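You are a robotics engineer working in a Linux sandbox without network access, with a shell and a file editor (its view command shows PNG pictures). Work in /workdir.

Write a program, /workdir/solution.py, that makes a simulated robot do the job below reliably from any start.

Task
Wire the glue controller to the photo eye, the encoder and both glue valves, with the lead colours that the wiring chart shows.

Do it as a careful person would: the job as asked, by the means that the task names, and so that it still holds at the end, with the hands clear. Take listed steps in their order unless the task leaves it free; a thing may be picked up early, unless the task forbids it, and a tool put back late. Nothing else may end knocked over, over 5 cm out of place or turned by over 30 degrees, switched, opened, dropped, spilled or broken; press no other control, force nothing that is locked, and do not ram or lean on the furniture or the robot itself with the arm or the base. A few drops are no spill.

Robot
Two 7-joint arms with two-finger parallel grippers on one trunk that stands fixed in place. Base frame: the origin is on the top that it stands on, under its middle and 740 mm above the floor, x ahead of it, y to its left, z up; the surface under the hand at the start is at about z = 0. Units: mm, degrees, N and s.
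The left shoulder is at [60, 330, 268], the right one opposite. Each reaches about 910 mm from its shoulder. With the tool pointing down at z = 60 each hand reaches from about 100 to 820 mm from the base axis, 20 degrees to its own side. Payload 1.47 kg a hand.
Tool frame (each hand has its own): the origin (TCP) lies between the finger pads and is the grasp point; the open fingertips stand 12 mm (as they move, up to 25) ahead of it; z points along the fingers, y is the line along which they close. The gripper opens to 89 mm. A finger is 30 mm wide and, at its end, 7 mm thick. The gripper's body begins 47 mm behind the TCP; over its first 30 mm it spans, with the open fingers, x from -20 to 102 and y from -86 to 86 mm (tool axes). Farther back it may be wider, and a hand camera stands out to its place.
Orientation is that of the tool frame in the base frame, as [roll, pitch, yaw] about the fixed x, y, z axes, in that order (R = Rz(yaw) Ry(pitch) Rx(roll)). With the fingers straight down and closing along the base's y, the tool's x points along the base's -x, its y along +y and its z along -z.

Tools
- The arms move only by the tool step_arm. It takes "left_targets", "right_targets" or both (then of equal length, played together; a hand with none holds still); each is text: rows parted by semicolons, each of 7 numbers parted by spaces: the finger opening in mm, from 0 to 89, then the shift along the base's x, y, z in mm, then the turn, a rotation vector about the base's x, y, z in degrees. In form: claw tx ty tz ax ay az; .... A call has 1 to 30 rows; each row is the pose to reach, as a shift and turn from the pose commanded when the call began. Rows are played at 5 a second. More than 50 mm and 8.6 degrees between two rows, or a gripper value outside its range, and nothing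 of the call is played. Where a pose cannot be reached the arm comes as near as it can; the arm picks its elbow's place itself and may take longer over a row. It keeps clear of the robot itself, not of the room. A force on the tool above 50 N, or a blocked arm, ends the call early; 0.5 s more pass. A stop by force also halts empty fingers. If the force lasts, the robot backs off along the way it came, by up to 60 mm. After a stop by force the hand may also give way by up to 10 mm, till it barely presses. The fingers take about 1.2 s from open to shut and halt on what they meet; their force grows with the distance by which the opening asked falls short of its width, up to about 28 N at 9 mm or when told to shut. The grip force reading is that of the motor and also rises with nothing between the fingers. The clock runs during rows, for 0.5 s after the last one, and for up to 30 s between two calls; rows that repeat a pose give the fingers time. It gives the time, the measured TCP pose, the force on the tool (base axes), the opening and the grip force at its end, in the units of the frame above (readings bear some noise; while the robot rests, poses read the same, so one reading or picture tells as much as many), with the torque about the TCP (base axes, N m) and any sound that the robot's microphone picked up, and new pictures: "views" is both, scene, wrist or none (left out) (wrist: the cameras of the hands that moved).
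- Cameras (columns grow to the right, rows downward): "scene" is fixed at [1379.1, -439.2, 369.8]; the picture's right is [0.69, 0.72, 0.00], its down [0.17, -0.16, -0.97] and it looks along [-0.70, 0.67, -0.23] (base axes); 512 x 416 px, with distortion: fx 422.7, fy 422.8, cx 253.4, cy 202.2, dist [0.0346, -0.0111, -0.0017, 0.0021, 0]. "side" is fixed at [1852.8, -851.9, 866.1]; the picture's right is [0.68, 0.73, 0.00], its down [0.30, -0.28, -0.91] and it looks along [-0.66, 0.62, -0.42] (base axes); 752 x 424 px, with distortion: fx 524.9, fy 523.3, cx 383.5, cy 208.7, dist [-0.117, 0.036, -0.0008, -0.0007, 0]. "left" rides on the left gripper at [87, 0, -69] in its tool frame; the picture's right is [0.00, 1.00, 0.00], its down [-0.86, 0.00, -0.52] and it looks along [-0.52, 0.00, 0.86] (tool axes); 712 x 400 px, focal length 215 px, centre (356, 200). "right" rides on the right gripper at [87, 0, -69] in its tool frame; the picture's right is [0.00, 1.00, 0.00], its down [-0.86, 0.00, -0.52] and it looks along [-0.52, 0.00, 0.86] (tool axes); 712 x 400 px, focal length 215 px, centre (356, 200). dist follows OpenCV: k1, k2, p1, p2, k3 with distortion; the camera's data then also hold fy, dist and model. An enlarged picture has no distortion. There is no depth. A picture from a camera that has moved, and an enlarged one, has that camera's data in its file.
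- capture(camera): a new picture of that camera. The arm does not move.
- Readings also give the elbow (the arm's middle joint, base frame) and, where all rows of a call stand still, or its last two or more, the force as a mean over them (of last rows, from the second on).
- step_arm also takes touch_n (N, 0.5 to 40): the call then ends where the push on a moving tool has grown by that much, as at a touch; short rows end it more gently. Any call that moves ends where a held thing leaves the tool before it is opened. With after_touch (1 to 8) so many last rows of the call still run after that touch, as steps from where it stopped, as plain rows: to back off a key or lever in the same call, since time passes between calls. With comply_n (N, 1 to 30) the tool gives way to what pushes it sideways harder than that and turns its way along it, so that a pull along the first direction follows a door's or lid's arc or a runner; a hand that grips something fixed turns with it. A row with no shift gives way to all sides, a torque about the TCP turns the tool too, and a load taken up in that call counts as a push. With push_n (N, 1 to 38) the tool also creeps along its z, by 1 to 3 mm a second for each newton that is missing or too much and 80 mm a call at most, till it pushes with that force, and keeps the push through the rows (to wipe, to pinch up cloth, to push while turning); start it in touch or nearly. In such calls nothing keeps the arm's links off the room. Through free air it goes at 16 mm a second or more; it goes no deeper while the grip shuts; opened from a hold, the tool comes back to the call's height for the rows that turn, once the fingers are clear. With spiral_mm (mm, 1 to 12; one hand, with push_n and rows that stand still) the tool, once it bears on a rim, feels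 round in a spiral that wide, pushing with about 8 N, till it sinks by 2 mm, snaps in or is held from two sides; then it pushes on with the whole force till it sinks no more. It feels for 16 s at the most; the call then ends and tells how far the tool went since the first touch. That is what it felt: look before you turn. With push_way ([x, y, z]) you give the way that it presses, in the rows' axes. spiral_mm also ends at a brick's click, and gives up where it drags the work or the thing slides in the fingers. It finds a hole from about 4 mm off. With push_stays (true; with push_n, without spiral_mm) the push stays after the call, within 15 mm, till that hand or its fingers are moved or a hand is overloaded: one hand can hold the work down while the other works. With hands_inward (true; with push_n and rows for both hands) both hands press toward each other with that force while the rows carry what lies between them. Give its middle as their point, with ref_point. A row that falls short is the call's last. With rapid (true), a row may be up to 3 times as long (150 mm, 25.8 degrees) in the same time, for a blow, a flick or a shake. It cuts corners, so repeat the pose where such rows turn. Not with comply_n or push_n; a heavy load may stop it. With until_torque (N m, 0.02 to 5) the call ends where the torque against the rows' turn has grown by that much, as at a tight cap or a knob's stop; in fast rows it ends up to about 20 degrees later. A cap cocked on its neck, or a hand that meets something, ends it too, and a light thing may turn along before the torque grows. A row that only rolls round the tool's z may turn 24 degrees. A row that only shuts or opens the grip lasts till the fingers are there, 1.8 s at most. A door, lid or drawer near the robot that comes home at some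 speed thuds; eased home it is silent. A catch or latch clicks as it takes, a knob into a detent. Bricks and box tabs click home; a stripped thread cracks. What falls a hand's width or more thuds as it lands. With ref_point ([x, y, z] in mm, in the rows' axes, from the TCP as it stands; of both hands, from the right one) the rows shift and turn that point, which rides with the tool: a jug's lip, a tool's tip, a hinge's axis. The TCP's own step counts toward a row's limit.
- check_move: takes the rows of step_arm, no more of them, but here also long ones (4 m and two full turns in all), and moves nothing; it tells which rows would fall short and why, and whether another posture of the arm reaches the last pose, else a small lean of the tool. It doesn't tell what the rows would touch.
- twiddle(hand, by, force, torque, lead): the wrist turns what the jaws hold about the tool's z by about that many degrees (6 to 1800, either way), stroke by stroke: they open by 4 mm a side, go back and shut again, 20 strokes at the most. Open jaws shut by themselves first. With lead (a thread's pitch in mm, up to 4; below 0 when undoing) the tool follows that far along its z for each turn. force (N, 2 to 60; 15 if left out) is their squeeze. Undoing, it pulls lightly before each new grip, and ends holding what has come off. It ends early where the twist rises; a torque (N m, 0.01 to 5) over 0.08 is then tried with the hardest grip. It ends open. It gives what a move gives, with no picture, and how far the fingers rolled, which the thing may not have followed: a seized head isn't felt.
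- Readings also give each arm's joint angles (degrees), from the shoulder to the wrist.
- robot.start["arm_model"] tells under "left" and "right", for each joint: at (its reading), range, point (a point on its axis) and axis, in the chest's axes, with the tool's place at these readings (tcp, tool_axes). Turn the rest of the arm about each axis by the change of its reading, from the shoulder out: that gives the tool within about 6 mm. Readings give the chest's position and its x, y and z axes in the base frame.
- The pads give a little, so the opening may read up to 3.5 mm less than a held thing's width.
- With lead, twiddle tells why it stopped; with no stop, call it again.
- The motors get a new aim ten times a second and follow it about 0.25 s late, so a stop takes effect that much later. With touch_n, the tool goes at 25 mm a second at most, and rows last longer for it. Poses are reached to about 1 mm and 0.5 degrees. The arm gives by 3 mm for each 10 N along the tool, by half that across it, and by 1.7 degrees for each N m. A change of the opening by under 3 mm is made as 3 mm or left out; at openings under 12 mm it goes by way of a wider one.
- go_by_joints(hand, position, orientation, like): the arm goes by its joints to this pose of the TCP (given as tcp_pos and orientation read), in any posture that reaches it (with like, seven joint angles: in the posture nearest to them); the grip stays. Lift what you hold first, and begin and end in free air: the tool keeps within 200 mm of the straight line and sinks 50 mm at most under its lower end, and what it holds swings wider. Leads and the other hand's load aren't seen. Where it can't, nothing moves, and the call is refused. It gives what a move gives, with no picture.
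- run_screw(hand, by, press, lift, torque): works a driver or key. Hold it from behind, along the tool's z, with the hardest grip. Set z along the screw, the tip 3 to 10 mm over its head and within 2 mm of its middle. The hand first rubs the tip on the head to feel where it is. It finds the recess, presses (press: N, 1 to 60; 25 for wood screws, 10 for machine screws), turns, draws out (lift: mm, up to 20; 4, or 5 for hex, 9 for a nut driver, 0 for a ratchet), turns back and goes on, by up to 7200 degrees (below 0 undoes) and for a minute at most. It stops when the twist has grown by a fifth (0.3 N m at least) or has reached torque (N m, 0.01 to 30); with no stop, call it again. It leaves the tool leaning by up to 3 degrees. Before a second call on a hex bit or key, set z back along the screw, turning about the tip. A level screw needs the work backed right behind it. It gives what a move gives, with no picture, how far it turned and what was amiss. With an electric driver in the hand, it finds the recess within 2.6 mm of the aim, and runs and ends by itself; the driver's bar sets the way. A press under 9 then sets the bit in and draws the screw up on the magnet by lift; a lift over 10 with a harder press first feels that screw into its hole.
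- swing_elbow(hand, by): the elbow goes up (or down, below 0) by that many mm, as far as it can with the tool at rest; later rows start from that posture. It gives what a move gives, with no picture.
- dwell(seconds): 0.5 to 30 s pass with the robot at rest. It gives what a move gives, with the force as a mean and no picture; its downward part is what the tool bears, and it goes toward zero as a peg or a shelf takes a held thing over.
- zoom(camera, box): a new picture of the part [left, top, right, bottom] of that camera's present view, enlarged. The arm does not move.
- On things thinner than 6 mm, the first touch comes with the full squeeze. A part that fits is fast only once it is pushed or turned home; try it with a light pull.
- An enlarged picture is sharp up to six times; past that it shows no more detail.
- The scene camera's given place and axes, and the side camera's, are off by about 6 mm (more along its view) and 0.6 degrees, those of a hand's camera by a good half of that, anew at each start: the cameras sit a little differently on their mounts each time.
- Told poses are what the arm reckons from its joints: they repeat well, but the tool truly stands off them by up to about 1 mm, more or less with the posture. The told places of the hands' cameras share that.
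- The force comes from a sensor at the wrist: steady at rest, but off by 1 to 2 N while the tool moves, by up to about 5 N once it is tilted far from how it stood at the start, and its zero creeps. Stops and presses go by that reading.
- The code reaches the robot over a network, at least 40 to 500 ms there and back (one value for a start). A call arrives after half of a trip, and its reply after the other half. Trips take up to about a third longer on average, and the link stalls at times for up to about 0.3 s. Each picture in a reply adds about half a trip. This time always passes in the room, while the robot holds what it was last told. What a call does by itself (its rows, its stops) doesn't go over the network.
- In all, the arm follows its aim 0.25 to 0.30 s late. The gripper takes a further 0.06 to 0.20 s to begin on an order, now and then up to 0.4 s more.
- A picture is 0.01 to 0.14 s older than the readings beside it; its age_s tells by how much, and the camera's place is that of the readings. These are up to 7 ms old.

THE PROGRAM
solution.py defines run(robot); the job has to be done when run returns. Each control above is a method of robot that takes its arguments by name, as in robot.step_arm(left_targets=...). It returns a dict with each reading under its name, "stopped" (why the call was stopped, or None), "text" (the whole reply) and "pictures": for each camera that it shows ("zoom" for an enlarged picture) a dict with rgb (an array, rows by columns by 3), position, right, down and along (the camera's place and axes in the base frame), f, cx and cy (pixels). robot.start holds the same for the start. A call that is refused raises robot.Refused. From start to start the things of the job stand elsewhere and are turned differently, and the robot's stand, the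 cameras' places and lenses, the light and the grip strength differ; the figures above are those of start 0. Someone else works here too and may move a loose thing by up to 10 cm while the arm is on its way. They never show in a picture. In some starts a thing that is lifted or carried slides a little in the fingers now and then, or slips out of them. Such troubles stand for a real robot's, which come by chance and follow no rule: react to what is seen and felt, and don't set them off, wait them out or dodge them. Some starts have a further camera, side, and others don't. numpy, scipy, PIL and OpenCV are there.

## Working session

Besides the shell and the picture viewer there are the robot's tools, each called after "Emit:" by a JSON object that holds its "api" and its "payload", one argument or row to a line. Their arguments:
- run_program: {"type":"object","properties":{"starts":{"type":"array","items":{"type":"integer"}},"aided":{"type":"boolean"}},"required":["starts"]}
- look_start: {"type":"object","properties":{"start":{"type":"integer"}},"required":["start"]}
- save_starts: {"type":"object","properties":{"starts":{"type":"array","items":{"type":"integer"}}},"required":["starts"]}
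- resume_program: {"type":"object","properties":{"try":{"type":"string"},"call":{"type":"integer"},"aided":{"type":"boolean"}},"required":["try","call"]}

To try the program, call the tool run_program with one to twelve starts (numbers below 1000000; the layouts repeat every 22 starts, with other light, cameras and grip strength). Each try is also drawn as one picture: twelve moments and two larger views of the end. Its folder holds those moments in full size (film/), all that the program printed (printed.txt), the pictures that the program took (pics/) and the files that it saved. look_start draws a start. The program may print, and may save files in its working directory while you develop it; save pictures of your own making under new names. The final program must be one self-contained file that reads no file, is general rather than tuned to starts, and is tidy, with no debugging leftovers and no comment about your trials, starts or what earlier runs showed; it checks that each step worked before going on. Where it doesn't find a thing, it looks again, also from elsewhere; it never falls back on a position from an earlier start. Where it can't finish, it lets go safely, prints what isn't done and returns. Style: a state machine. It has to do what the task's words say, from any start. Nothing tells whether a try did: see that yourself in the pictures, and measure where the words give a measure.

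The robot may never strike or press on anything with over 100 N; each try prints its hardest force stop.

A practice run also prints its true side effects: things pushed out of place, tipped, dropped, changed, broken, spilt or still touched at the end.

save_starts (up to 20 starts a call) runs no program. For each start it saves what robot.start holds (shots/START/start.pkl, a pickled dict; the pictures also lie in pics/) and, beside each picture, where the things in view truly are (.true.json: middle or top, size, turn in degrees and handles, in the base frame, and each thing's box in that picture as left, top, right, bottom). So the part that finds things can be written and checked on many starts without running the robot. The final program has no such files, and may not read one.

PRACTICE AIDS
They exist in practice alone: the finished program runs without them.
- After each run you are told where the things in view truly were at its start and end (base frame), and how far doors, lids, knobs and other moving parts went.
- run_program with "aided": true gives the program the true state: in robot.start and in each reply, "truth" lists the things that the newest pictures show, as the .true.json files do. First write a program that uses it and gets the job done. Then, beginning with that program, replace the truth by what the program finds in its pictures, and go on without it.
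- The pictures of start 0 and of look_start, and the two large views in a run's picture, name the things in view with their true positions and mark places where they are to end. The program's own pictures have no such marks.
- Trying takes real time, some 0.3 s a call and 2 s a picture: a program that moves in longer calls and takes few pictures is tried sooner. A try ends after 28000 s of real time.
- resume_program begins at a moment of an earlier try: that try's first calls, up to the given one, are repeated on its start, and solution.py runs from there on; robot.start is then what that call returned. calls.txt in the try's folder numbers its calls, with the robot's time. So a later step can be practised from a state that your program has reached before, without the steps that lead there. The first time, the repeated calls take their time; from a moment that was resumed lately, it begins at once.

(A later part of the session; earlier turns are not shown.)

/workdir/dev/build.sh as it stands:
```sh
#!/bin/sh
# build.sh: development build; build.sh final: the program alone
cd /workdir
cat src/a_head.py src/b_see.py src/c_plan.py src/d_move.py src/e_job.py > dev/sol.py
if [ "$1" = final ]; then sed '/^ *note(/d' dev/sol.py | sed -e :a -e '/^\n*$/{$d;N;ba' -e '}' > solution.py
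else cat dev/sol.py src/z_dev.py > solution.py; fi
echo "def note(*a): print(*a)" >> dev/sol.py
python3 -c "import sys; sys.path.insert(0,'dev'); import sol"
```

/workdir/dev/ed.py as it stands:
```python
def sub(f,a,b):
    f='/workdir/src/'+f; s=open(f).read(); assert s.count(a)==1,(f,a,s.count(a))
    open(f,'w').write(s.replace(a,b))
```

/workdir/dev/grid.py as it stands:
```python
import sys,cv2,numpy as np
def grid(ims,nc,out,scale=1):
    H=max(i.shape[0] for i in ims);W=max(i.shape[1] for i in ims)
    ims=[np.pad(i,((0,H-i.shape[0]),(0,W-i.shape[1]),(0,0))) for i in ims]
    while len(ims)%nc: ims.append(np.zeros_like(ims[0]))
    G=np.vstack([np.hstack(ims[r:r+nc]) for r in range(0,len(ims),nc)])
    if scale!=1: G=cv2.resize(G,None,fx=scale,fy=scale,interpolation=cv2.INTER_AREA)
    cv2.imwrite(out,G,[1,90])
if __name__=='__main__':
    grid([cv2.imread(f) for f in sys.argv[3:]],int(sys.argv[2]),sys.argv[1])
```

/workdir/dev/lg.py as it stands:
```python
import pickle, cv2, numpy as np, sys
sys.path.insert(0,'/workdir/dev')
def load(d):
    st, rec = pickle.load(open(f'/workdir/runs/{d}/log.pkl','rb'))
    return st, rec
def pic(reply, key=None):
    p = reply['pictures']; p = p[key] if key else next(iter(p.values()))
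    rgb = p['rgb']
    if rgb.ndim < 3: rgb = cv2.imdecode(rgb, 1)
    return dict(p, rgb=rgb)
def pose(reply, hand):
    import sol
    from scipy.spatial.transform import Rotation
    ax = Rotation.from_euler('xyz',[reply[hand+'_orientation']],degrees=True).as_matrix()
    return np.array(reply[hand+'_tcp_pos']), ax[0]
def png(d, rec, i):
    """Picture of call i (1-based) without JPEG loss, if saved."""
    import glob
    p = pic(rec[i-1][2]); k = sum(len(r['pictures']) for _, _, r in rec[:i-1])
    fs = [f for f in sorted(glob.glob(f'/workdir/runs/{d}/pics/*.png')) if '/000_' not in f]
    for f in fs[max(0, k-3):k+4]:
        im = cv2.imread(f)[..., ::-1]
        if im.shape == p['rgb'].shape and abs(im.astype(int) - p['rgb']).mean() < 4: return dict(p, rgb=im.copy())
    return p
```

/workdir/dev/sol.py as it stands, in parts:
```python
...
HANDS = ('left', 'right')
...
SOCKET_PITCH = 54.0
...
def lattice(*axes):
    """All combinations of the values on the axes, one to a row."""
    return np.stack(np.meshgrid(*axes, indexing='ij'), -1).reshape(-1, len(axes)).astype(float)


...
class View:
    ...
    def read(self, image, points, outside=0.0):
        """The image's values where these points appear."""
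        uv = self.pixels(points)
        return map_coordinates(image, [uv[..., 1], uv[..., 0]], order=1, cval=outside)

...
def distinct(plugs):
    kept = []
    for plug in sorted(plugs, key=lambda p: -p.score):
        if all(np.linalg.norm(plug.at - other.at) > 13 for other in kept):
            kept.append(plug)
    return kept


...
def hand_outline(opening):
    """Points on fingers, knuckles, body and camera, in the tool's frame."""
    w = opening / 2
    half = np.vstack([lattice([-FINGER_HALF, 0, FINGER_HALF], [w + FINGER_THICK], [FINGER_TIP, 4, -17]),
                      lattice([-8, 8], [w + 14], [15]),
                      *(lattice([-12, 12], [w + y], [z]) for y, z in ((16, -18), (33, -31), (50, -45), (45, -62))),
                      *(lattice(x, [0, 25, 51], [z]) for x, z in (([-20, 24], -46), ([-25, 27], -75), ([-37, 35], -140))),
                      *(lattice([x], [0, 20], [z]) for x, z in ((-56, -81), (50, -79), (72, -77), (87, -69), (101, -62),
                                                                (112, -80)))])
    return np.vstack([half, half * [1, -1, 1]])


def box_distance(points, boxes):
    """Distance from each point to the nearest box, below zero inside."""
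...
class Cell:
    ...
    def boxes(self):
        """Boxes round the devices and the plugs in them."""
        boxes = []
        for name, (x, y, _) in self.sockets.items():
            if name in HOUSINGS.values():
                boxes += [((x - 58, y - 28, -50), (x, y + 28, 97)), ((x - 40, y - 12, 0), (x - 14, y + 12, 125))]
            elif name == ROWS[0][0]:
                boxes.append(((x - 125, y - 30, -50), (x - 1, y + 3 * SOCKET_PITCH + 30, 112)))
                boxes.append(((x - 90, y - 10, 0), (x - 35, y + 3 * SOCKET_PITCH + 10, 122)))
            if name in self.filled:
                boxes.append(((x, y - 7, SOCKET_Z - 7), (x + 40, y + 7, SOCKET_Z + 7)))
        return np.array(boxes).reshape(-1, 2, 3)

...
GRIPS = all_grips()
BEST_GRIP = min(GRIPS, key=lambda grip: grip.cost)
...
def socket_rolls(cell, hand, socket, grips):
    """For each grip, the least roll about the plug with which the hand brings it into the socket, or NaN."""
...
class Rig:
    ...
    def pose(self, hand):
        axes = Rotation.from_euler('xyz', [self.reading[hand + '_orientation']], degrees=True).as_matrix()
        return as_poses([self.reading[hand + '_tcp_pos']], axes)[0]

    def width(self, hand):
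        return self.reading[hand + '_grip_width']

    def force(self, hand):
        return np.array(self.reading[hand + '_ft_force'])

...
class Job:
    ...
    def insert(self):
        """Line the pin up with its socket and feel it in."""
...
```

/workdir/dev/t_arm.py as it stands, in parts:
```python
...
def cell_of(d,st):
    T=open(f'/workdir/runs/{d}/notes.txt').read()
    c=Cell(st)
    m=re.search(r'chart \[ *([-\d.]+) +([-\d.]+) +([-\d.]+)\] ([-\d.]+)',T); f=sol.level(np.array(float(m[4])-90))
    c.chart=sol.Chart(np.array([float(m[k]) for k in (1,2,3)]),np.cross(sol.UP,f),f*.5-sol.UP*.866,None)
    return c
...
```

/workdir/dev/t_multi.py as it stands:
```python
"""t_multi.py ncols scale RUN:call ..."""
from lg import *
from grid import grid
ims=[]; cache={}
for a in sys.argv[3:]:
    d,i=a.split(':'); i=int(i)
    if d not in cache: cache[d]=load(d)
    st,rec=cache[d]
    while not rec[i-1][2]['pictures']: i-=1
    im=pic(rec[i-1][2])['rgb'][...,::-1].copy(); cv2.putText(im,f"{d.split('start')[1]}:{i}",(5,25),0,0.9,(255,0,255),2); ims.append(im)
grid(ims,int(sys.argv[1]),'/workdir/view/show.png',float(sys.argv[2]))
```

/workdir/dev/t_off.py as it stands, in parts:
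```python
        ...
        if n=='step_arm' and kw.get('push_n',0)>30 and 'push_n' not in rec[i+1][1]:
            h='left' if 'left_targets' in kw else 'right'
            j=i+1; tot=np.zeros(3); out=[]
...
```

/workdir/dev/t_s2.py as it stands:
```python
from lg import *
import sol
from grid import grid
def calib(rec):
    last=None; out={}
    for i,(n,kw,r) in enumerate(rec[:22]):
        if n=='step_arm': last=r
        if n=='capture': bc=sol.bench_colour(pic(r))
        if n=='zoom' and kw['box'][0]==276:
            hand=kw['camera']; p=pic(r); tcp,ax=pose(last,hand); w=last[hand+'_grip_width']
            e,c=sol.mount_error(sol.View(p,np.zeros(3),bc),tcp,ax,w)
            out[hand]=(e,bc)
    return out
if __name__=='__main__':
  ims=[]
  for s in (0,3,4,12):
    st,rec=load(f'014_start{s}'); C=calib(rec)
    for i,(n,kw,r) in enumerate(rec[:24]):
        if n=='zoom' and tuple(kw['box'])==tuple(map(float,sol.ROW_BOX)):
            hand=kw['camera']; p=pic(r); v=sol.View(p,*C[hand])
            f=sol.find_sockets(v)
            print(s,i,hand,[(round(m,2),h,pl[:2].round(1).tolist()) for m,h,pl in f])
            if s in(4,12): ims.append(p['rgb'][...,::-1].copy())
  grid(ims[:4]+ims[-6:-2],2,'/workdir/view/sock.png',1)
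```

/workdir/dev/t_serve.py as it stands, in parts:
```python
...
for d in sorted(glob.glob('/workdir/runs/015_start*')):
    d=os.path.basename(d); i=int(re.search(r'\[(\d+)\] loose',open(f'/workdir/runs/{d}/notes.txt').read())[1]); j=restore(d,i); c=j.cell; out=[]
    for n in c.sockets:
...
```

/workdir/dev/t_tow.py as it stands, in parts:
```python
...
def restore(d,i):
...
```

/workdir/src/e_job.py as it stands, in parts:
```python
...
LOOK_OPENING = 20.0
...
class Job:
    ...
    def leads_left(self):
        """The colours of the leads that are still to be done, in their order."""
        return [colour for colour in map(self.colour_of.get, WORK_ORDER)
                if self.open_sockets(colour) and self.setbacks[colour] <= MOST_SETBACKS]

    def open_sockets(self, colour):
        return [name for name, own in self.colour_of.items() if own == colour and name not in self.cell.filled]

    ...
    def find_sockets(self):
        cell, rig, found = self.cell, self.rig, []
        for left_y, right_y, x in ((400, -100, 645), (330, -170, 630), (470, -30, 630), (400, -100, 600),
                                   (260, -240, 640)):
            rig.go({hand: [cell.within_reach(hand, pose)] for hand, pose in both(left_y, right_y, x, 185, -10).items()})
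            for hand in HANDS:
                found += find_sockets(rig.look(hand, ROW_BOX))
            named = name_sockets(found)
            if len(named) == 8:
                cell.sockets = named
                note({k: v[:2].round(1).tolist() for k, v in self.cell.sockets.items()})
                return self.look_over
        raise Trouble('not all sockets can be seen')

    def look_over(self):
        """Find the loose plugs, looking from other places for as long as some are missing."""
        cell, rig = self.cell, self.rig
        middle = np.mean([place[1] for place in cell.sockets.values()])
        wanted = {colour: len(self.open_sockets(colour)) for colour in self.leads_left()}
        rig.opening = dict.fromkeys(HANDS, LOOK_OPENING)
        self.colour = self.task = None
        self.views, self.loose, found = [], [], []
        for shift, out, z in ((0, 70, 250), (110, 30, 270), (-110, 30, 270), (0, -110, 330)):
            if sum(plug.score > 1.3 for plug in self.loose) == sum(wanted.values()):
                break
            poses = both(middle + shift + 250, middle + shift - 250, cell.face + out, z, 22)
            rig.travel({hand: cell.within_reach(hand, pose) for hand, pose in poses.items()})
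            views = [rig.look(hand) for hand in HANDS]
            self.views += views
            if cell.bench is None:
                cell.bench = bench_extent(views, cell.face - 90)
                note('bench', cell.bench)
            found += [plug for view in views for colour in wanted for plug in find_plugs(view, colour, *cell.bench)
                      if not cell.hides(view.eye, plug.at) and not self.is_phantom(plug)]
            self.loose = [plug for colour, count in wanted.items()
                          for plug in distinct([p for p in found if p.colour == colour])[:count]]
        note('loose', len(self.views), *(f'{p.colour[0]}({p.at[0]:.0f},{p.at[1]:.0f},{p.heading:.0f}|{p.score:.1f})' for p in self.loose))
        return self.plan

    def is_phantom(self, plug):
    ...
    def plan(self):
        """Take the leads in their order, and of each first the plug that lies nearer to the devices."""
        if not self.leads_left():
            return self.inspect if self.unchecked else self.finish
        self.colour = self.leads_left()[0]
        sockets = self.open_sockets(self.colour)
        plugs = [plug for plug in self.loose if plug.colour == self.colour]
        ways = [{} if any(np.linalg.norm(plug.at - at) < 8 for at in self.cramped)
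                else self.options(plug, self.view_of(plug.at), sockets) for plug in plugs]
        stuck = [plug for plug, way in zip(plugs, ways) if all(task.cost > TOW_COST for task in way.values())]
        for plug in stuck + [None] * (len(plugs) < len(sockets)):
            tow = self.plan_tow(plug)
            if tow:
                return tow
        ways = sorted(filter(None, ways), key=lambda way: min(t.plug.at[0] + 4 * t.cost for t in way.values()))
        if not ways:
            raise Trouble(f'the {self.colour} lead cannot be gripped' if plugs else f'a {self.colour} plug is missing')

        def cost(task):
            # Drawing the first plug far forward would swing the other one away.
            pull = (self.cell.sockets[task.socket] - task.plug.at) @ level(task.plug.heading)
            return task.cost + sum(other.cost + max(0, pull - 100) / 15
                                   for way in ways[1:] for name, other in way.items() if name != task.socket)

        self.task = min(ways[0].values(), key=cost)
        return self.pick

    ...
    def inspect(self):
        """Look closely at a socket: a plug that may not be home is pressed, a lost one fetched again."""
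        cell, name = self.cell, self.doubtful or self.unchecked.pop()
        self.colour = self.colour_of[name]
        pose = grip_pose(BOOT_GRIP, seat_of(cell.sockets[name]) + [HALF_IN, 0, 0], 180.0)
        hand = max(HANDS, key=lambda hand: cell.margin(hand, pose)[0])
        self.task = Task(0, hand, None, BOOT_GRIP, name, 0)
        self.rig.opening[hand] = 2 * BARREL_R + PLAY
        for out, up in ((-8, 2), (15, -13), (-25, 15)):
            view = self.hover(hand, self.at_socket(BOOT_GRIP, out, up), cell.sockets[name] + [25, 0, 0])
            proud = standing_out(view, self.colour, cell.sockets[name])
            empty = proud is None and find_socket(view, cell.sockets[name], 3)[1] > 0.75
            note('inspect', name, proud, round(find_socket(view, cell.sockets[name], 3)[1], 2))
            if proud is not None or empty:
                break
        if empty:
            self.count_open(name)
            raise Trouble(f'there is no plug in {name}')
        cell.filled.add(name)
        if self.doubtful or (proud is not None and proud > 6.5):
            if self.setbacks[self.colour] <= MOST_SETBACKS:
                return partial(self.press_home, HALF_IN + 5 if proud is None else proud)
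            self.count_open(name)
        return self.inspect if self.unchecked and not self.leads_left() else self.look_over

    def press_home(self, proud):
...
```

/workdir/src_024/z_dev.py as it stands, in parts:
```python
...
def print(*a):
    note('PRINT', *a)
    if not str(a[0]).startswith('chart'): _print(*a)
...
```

```bash
cd /workdir; sh dev/build.sh; cd dev; cat > /tmp/t.py <<'EOF'
import sys; sys.path.insert(0,'/workdir/dev')
from lg import *
import sol, t_tow
from sol import *
np.set_printoptions(suppress=True,precision=1)
for d,i,sv in (('024_start53',24,17),('024_start47',66,None)):
    st,rec=load(d)
    import re
    T=open(f'/workdir/runs/{d}/notes.txt').read()
    sv=[int(x) for x in re.findall(r'\[(\d+)\] loose',T) if int(x)<i][-1]
    j=t_tow.restore(d,sv)
    print([l for l in T.split('\n') if ' pick ' in l and int(l[1:l.index(']')])<i][-1])
    a,b=rec[i-2][2],rec[i-1][2]; h='left' if 'left_targets' in rec[i-1][1] else 'right'
    p,ax=pose(b,h)
    print(i,p,b[h+'_orientation'],b[h+'_ft_force'],b[h+'_moment'],'before',a[h+'_ft_force'],a[h+'_moment'], b[h+'_grip_width'])
    F=np.array(b[h+'_ft_force'])-a[h+'_ft_force']; M=np.array(b[h+'_moment'])-a[h+'_moment']
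    r=np.cross(F,M)/(F@F)*1000
    for t in np.arange(-20,140,20):
        q=r+t*F/np.linalg.norm(F); print('   base',(p+q).round(),'tool',(q@ax).round())
    o=hand_outline(26); pts=p+o@ax.T; dist=box_distance(pts,j.cell.boxes()); k=np.argsort(dist)[:3]; print(o[k],pts[k],dist[k])
EOF
python3 /tmp/t.py
```

```text
[19] pick right yellow [630.8  91.8   7. ] 72 PHOTO EYE 0.0 (4, 0, False, 14.0) 0.4
24 [628.2  79.9  44.1] [179.7, 4.2, -108.1] [1.8, 0.0, -1.2] [0.01, 0.03, -0.03] before [8.6, 0.9, 1.8] [-0.02, 0.52, -0.14] 25.1
   base [618.  94. 112.] tool [-15.  14. -67.]
   base [600.  92. 104.] tool [ -7.  31. -59.]
   base [582.  89.  96.] tool [  2.  47. -52.]
   base [564.  87.  88.] tool [ 10.  64. -44.]
   base [546.  84.  80.] tool [ 19.  80. -37.]
   base [528.  82.  72.] tool [ 27.  96. -29.]
   base [509.  80.  64.] tool [ 36. 113. -22.]
   base [491.  77.  56.] tool [ 44. 129. -14.]
[[ 12.  63. -45.]
 [-12.  63. -45.]
 [ 12.  58. -62.]] [[563.8  84.9  88.4]
 [571.2 107.6  90.2]
 [568.2  82.1 105.4]] [2.9 4.4 5.9]
[61] pick left green [600.7 315.9   7. ] -75 SPEED nan (4, -20, False, 14.0) 6.1
66 [609.6 320.1  34.1] [-159.9, 3.8, 106.3] [0.3, -0.2, 0.1] [0.04, 0.02, -0.02] before [0.1, -0.1, 0.2] [0.03, 0.02, -0.01] 25.5
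   base [610. 345.  59.] tool [ 22.  -2. -27.]
   base [626. 337.  51.] tool [ 10.  13. -23.]
   base [643. 329.  43.] tool [ -2.  29. -20.]
   base [659. 320.  34.] tool [-14.  45. -16.]
   base [675. 312.  26.] tool [-25.  60. -12.]
   base [692. 304.  18.] tool [-37.  76.  -8.]
   base [708. 296.  10.] tool [-49.  92.  -4.]
   base [724. 288.   2.] tool [-61. 107.  -0.]
[[-12. -63. -45.]
 [ 12. -63. -45.]
 [  8. -27.  15.]] [[569.8 300.4  98.7]
 [563.1 323.4  97.1]
 [578.2 318.9  28.8]] [ 2.7 10.4 12.5]
```

```bash
cd /workdir; cat > /tmp/t.py <<'EOF'
import sys; sys.path.insert(0,'/workdir/dev')
from lg import *
import sol, t_tow
from sol import *
for d in ('024_start53','024_start45'):
    j=t_tow.restore(d,17); c=j.cell
    for filled in (False,True):
      out=[]
      for n in c.sockets:
        c.filled=set(c.sockets)-{n} if filled else set()
        for h in HANDS:
            r=socket_rolls(c,h,n,GRIPS); b=r[GRIPS.index(BEST_GRIP)]
            if np.isfinite(r).any(): out.append(f'{n}/{h[0]}:{b:.0f}({np.isfinite(r).sum()})')
      print(*out)
EOF
python3 /tmp/t.py; python3 - <<'EOF'
import sys; sys.path.insert(0,'dev')
from ed import sub
sub('c_plan.py', "*(lattice([-12, 12], [w + y], [z]) for y, z in ((16, -18), (33, -31), (50, -45), (45, -62))),", "*(lattice([-14, 14], [w + y], [z]) for y, z in ((16, -18), (34, -31), (52, -45), (46, -62))),")
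sub('c_plan.py', "boxes.append(((x - 125, y - 30, -50), (x - 1, y + 3 * SOCKET_PITCH + 30, 112)))", "boxes.append(((x - 125, y - 32, -50), (x - 1, y + 3 * SOCKET_PITCH + 32, 112)))")
EOF
sh dev/build.sh; echo; python3 /tmp/t.py
```

```text
GLUE 1/l:0(30) GLUE 1/r:-22(29) TRIGGER/l:0(26) TRIGGER/r:-32(18) GLUE 2/l:0(26) SPEED/l:0(30) VALVE A/l:0(36) PHOTO EYE/l:22(36) PHOTO EYE/r:0(36) VALVE B/l:0(36) VALVE B/r:0(36) ENCODER/l:0(36)
GLUE 1/l:0(30) GLUE 1/r:-22(29) TRIGGER/l:0(26) TRIGGER/r:-32(18) GLUE 2/l:0(26) SPEED/l:0(30) VALVE A/l:0(36) PHOTO EYE/l:22(36) PHOTO EYE/r:0(36) VALVE B/l:0(36) VALVE B/r:0(36) ENCODER/l:0(36)
GLUE 1/l:0(30) GLUE 1/r:-12(30) TRIGGER/l:0(26) TRIGGER/r:-22(25) GLUE 2/l:0(26) GLUE 2/r:-32(18) SPEED/l:0(30) VALVE A/l:0(36) PHOTO EYE/l:32(20) PHOTO EYE/r:0(36) VALVE B/l:12(36) VALVE B/r:0(36) ENCODER/l:0(36)
GLUE 1/l:0(30) GLUE 1/r:-12(30) TRIGGER/l:0(26) TRIGGER/r:-22(25) GLUE 2/l:0(26) GLUE 2/r:-32(18) SPEED/l:0(30) VALVE A/l:0(36) PHOTO EYE/l:32(20) PHOTO EYE/r:0(36) VALVE B/l:12(36) VALVE B/r:0(36) ENCODER/l:0(36)

GLUE 1/l:0(30) GLUE 1/r:-22(29) TRIGGER/l:0(26) TRIGGER/r:-32(18) GLUE 2/l:0(26) SPEED/l:0(30) VALVE A/l:0(36) PHOTO EYE/l:22(36) PHOTO EYE/r:0(36) VALVE B/l:0(36) VALVE B/r:0(36) ENCODER/l:0(36)
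GLUE 1/l:0(30) GLUE 1/r:-22(29) TRIGGER/l:0(26) TRIGGER/r:-32(18) GLUE 2/l:0(26) SPEED/l:0(30) VALVE A/l:0(36) PHOTO EYE/l:22(36) PHOTO EYE/r:0(36) VALVE B/l:0(36) VALVE B/r:0(36) ENCODER/l:0(36)
GLUE 1/l:0(30) GLUE 1/r:-12(30) TRIGGER/l:0(26) TRIGGER/r:-22(25) GLUE 2/l:0(26) GLUE 2/r:-32(18) SPEED/l:0(30) VALVE A/l:0(36) PHOTO EYE/l:32(20) PHOTO EYE/r:0(36) VALVE B/l:12(36) VALVE B/r:0(36) ENCODER/l:0(36)
GLUE 1/l:0(30) GLUE 1/r:-12(30) TRIGGER/l:0(26) TRIGGER/r:-22(25) GLUE 2/l:0(26) GLUE 2/r:-32(18) SPEED/l:0(30) VALVE A/l:0(36) PHOTO EYE/l:32(20) PHOTO EYE/r:0(36) VALVE B/l:12(36) VALVE B/r:0(36) ENCODER/l:0(36)
```

```bash
cd /workdir; grep -n "loose 8" runs/024_start61/notes.txt | head -2| cut -c1-200; python3 dev/mkres.py 024_start61 128 128 "j.setbacks.update(blue=20); state=j.plan"; sed -n 126,130p runs/024_start61/calls.txt
```

```text
26:[68] loose 8 g(647,186,-74|1.8) g(701,200,-74|1.8) r(833,241,-63|1.8) r(783,216,-61|1.8) b(774,-6,100|1.7) b(832,5,113|1.2)
34:[99] loose 8 g(702,200,-73|1.8) r(833,241,-63|1.8) r(784,216,-61|1.8) b(775,-7,99|1.7) b(834,6,118|1.2)
126 223.3 s step_arm
127 223.5 s capture
128 223.8 s capture
129 230.6 s step_arm
130 230.7 s zoom
```

Emit:
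{"api": "resume_program", "payload": {
  "try": "024_start61",
  "call": 128
}}

```text
start 61: the program ran to its end; ended at 401 s after 82 calls; force stops 0; side effects: none; picture: runs/027_start61/film.png
truly, at the start (base frame, mm): yellow lead middle [729.0, -185.0, 3.0]; yellow plug middle [637.0, -23.0, 7.0], turned -127.0 degrees; yellow plug middle [690.0, -3.0, 7.0], turned 19.0 degrees; green lead middle [629.0, 362.0, 3.0]; green plug middle [648.0, 176.0, 7.0], turned 3.0 degrees; green plug middle [702.0, 191.0, 7.0], turned -158.0 degrees; red lead middle [727.0, 384.0, 3.0]; red plug middle [786.0, 207.0, 7.0], turned -151.0 degrees; red plug middle [835.0, 233.0, 7.0], turned -149.0 degrees; blue lead middle [834.0, -173.0, 3.0]; blue plug middle [771.0, 2.0, 7.0], turned 9.0 degrees; blue plug middle [826.0, 13.0, 7.0], turned -67.0 degrees; wiring chart middle [313.0, 1.0, 133.0], turned 89.0 degrees
truly, at the end (base frame, mm): yellow lead middle [732.0, -40.0, 18.0]; yellow plug middle [569.0, -195.0, 45.0], turned 87.0 degrees; yellow plug middle [569.0, 123.0, 45.0], turned -90.0 degrees; green lead middle [643.0, 426.0, 16.0]; green plug middle [569.0, 231.0, 45.0], turned -101.0 degrees; green plug middle [569.0, 495.0, 45.0], turned 92.0 degrees; red lead middle [664.0, 212.0, 17.0]; red plug middle [569.0, 69.0, 45.0], turned -93.0 degrees; red plug middle [569.0, 365.0, 45.0], turned -92.0 degrees; blue lead middle [846.0, -169.0, 2.0]; blue plug middle [771.0, 2.0, 7.0], turned 10.0 degrees; blue plug middle [827.0, 14.0, 7.0], turned 24.0 degrees
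Not done: GLUE 2 to VALVE B
```

```bash
cd /workdir; cut -c1-200 runs/027_start61/notes.txt; cd dev; python3 - <<'EOF'
from lg import *
st,rec=load('027_start61')
for i,(n,kw,r) in enumerate(rec):
    if 'leant' in r['text'] or n in('go_by_joints','swing_elbow'): print(i+1,n,r['t'],r['left_joint angles'],r['left_tcp_pos'],[l for l in r['text'].split('\n') if 'leant' in l])
EOF
```

```text
[0]   home from [-135.3, 45.9, 138.2, 134.4, -35.4, 62.8, 17.9]
[4] pick left red [780.7 216.    7. ] -63 GLUE 1 0.0 (4, 0, False, 14.0) 0.4
[8]   down False 1.2 [-2.2  0.3  4.6]
[9]   closed [-1.1 -0.5  4.8] 14.0 [ 0.8 -1.1  0.7] 
[12]   in hand [-5.  0.]
[12]   socket [ 1.4 -0.7] 0.9
[14]   felt 21.9 [ 6.4 -0.8 -2.5]
[15]   pushed True 1.7 [27.3 -1.3 -1.6] 14.0 [-1.1  0.   0.2  0.5  3.1 -0.4]
[30] loose 8
[32] tow left [771. 358.   2.] 158 333 [637. -82.  34.  69.   0.   0.]
[38]   down False 0.6 [ 0.6 -0.5  1.7]
[39]   closed [-0.1  0.8  2. ] 3.5 [-0.7  1.   0.6] 
[48] loose 2 r(712,47,72|1.7)
[50] pick left red [711.   43.3   7. ] 73 VALVE A 0.0 (7, -4, False, 14.0) 2.8
[51]   swing from [22.1, 58.7, 10.7, 54.5, -18.4, 65.9, -71.7]
[52]   swing to [22.1, 58.7, 10.7, 54.5, -18.4, 65.9, -71.7] 1.8
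[56]   down False -0.5 [-0.5  0.2  2.4]
[57]   closed [-0.1  0.   2.3] 13.5 [-0.5 -1.1  0.4] 
[60]   in hand [-1.8  2.2]
[60]   socket [ 0.7 -0.5] 0.84
[62]   felt 20.8 [ 0.8 -0.7 -0.6]
[63]   pushed True -1.3 [27.5  0.2 -2.5] 13.5 [-1.8 -0.5  1.  -0.1  4.8  0.2]
[66] loose 0
[68] inspect VALVE A 1.600000000000115 0.07
[71] inspect TRIGGER 3.2000000000001094 0.23
[71]   home from [59.7, -18.2, -76.3, 114.9, -18.7, 70.1, -9.7]
[75] inspect PHOTO EYE 1.600000000000115 0.09
[77] inspect ENCODER 1.600000000000115 0.36
[79] inspect SPEED 2.4000000000001123 0.41
[81] inspect GLUE 1 2.800000000000111 0.24
[81] loose 0
[82] PRINT Not done: GLUE 2 to VALVE B
[82] real 425
2 go_by_joints 231.2 [-17.2, -2.6, 4.2, 88.2, 0.2, 94.3, -13.2] [499.8, 430.4, 420.3] []
52 swing_elbow 338.4 [22.1, 58.7, 10.7, 54.5, -18.4, 65.9, -71.7] [701.5, 28.6, 73.4] []
73 go_by_joints 384.8 [-14.2, 8.6, -22.9, 102.0, 3.4, 70.5, -38.2] [478.9, 630.1, 259.3] []
```

```bash
cd /workdir/dev; python3 t_multi.py 2 0.9 027_start61:20 027_start61:21 027_start61:26 027_start61:29; sed -n 18,31p ../runs/027_start61/calls.txt | tr '\n' ';'
```

```text
18 25.3 s step_arm;19 25.5 s zoom;20 27.5 s step_arm;21 29.3 s step_arm;22 30.8 s step_arm;23 31.7 s step_arm;24 33.0 s step_arm;25 37.0 s step_arm;26 45.2 s step_arm;27 45.4 s zoom;28 46.4 s step_arm;29 48.3 s step_arm;30 50.8 s step_arm;31 52.0 s step_arm;
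```

View /workdir/view/show.png

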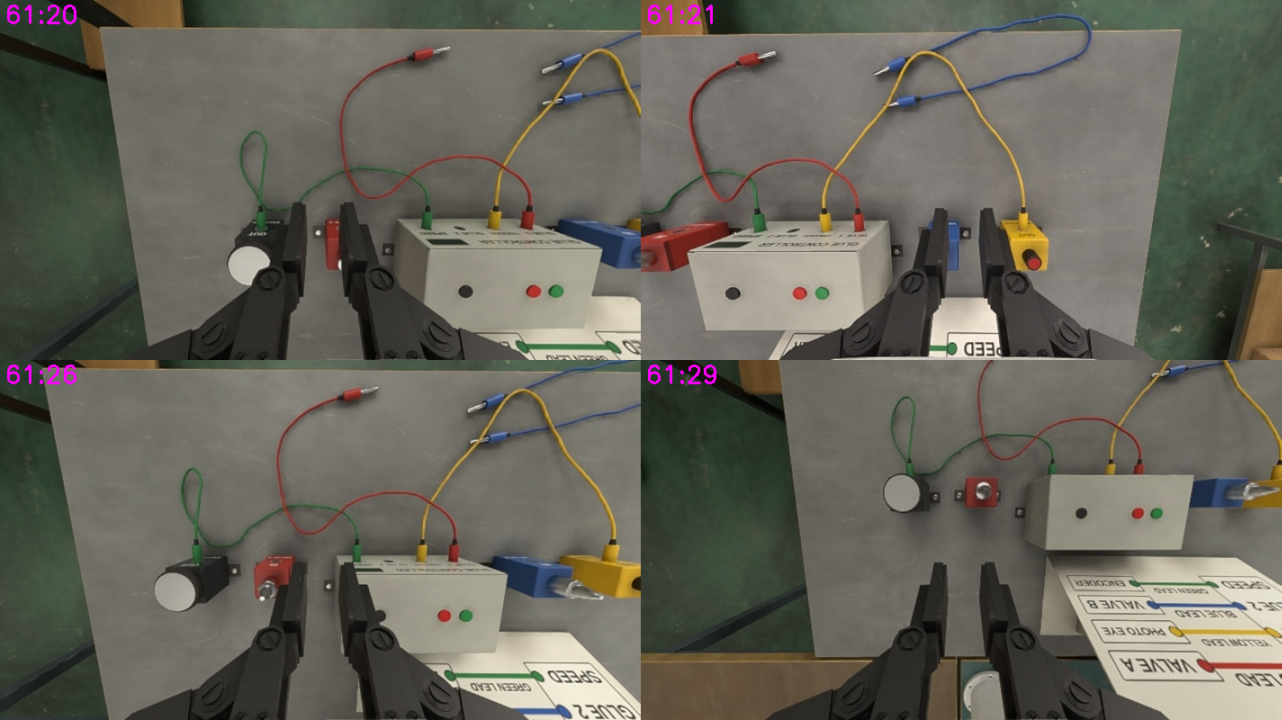

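```bash
cd /workdir; python3 -c "
import sys; sys.path.insert(0,'dev')
import t_tow; print(t_tow.restore('024_start61',128).cell.bench)"; grep bench runs/024_start61/notes.txt; sh dev/build.sh; python3 dev/mkres.py 024_start45 97 80 "j.doubtful='ENCODER'; j.presses=1; j.colour='green'; j.setbacks.update(red=20,blue=20); state=j.inspect"
```

```text
(array([ 477.1, -452. ]), array([796., 748.]))
[17] bench (array([ 477.1, -452. ]), array([876., 748.]))
```

Emit:
{"api": "resume_program", "payload": {
  "try": "024_start45",
  "call": 97
}}

```text
start 45: the program ran to its end; ended at 234 s after 42 calls; force stops 0; side effects: none; picture: runs/028_start45/film.png
truly, at the start (base frame, mm): yellow lead middle [738.0, -140.0, 3.0]; yellow plug middle [667.0, 32.0, 7.0], turned -134.0 degrees; yellow plug middle [722.0, 45.0, 7.0], turned 12.0 degrees; green lead middle [749.0, 439.0, 3.0]; green plug middle [630.0, 295.0, 7.0], turned -34.0 degrees; green plug middle [678.0, 266.0, 7.0], turned 158.0 degrees; red lead middle [609.0, 295.0, 31.0]; red plug middle [648.0, 118.0, 7.0], turned -149.0 degrees; red plug middle [696.0, 146.0, 7.0], turned -149.0 degrees; blue lead middle [824.0, -15.0, 3.0]; blue plug middle [751.0, 156.0, 7.0], turned 12.0 degrees; blue plug middle [805.0, 170.0, 7.0], turned -37.0 degrees; wiring chart middle [288.0, 101.0, 133.0], turned 90.0 degrees
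truly, at the end (base frame, mm): yellow lead middle [732.0, -39.0, 18.0]; yellow plug middle [569.0, -195.0, 45.0], turned -89.0 degrees; yellow plug middle [569.0, 123.0, 45.0], turned -90.0 degrees; green lead middle [650.0, 430.0, 20.0]; green plug middle [569.0, 231.0, 45.0], turned -91.0 degrees; green plug middle [569.0, 495.0, 45.0], turned 91.0 degrees; red lead middle [625.0, 262.0, 6.0]; red plug middle [590.0, 75.0, 7.0], turned -13.0 degrees; red plug middle [643.0, 90.0, 7.0], turned 3.0 degrees; blue lead middle [823.0, -15.0, 3.0]; blue plug middle [751.0, 156.0, 7.0], turned 12.0 degrees; blue plug middle [805.0, 170.0, 7.0], turned -99.0 degrees
Setback: there is no plug in ENCODER
Not done: GLUE 1 to VALVE A, GLUE 2 to VALVE B
```

```bash
cd /workdir; cat > /tmp/p3.py <<'EOF'
import sys; sys.path.insert(0,'dev')
from ed import sub
sub('e_job.py', '''        """Find the loose plugs, looking from other places for as long as some are missing."""
        cell, rig = self.cell, self.rig
        middle = np.mean([place[1] for place in cell.sockets.values()])
        wanted = {colour: len(self.open_sockets(colour)) for colour in self.leads_left()}
        rig.opening = dict.fromkeys(HANDS, LOOK_OPENING)
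        self.colour = self.task = None
        self.views, self.loose, found = [], [], []
        for shift, out, z in ((0, 70, 250), (110, 30, 270), (-110, 30, 270), (0, -110, 330)):
            if sum(plug.score > 1.3 for plug in self.loose) == sum(wanted.values()):
                break
''', '''        """Find the loose plugs, looking from other places for as long as one of the next lead's is missing."""
        cell, rig, leads = self.cell, self.rig, self.leads_left()
        self.colour = self.task = None
        if not leads:
            return self.inspect if self.unchecked else self.finish
        middle = np.mean([place[1] for place in cell.sockets.values()])
        wanted = {colour: len(self.open_sockets(colour)) for colour in leads}
        rig.opening = dict.fromkeys(HANDS, LOOK_OPENING)
        self.views, found = [], []
        for shift, out, z in ((0, 70, 250), (110, 30, 270), (-110, 30, 270), (0, -110, 330)):
''')
sub('e_job.py', '''                          for plug in distinct([p for p in found if p.colour == colour])[:count]]
''', '''                          for plug in distinct([p for p in found if p.colour == colour])[:count]]
            if sum(plug.colour == leads[0] and plug.score > 1.3 for plug in self.loose) == wanted[leads[0]]:
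                break
''')
sub('e_job.py', '''        if not self.leads_left():
            return self.inspect if self.unchecked else self.finish
        self.colour = self.leads_left()[0]
''', '''        self.colour = self.leads_left()[0]
''')
sub('e_job.py', '''        return self.inspect if self.unchecked and not self.leads_left() else self.look_over
''', '''        return self.look_over
''')
EOF
python3 /tmp/p3.py; sh dev/build.sh; sed -n '/def inspect/,/def finish/p' src/e_job.py
```

```text
    def inspect(self):
        """Look closely at a socket: a plug that may not be home is pressed, a lost one fetched again."""
        cell, name = self.cell, self.doubtful or self.unchecked.pop()
        self.colour = self.colour_of[name]
        pose = grip_pose(BOOT_GRIP, seat_of(cell.sockets[name]) + [HALF_IN, 0, 0], 180.0)
        hand = max(HANDS, key=lambda hand: cell.margin(hand, pose)[0])
        self.task = Task(0, hand, None, BOOT_GRIP, name, 0)
        self.rig.opening[hand] = 2 * BARREL_R + PLAY
        for out, up in ((-8, 2), (15, -13), (-25, 15)):
            view = self.hover(hand, self.at_socket(BOOT_GRIP, out, up), cell.sockets[name] + [25, 0, 0])
            proud = standing_out(view, self.colour, cell.sockets[name])
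            empty = proud is None and find_socket(view, cell.sockets[name], 3)[1] > 0.75
            note('inspect', name, proud, round(find_socket(view, cell.sockets[name], 3)[1], 2))
            if proud is not None or empty:
                break
        if empty:
            self.count_open(name)
            raise Trouble(f'there is no plug in {name}')
        cell.filled.add(name)
        if self.doubtful or (proud is not None and proud > 6.5):
            if self.setbacks[self.colour] <= MOST_SETBACKS:
                return partial(self.press_home, HALF_IN + 5 if proud is None else proud)
            self.count_open(name)
        return self.look_over

    def press_home(self, proud):
        """Shut the fingers round the boot of a plug that stands out, and push on the barrel's shoulder."""
        rig, hand, name = self.rig, self.task.hand, self.task.socket
        self.setbacks[self.colour] += 0.5
        self.presses += 1
        pose = self.at_socket(BOOT_GRIP, proud)
        rig.go({hand: [moved(pose, 45 * UP), moved(pose, 22 * UP)]})
        rig.feel(hand, pose, 8)
        rig.set_fingers(hand, 0)
        note('  on boot', rig.width(hand), (rig.pose(hand) - pose).round(1)[:3])
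        if rig.width(hand) < 1:
            self.count_open(name)
            raise Trouble(f'there is no plug in {name}')
        rig.push(hand, 38, 11)
        note('  press', rig.snapped, rig.force(hand), rig.width(hand), (rig.pose(hand) - pose).round(1))
        rig.ease(hand, 1 if rig.snapped else 4)
        if self.doubtful and not rig.snapped and self.presses > 1:
            return self.unplug
        self.leave_socket()
        return self.inspect

    def unplug(self):
        """Draw out, by its boot, a plug that will not go home, and put it down to begin again."""
        rig, hand = self.rig, self.task.hand
        if not rig.feel(hand, moved(rig.aim[hand], (STAND_OFF + 25, 0, 0)), 25, pace=4):
            rig.feel(hand, moved(rig.aim[hand], (0, 0, BARREL_R - SOCKET_Z)), 5)
        note('  unplugged', rig.width(hand), rig.force(hand))
        self.leave_socket()
        return self.inspect

    def let_go(self):
        """After a setback: put back what the hand holds, open it and draw it up."""
        rig, task = self.rig, self.task
        if task:
            hand = task.hand
            if self.held and rig.width(hand) > self.held.width - 2.5:
                pose = grip_pose(self.held, task.plug.at + 0.5 * UP, task.plug.heading)
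                try:
                    self.put_down(pose)
                except Trouble:
                    rig.feel(hand, moved(rig.aim[hand], -UP * (rig.aim[hand][2] - pose[2])), 5)
            self.held = self.task = None
            if rig.opening[hand] == 0:
                rig.set_fingers(hand, max(rig.width(hand), BARREL_R) + PLAY)
            if rig.aim[hand][2] < HOVER:
                rig.go({hand: [backed(rig.aim[hand], HOVER - 20)]}, pace=25)
        if self.doubtful and self.setbacks[self.colour] > MOST_SETBACKS:
            self.count_open(self.doubtful)
        return self.inspect if self.doubtful else self.look_over

    def finish(self):
```

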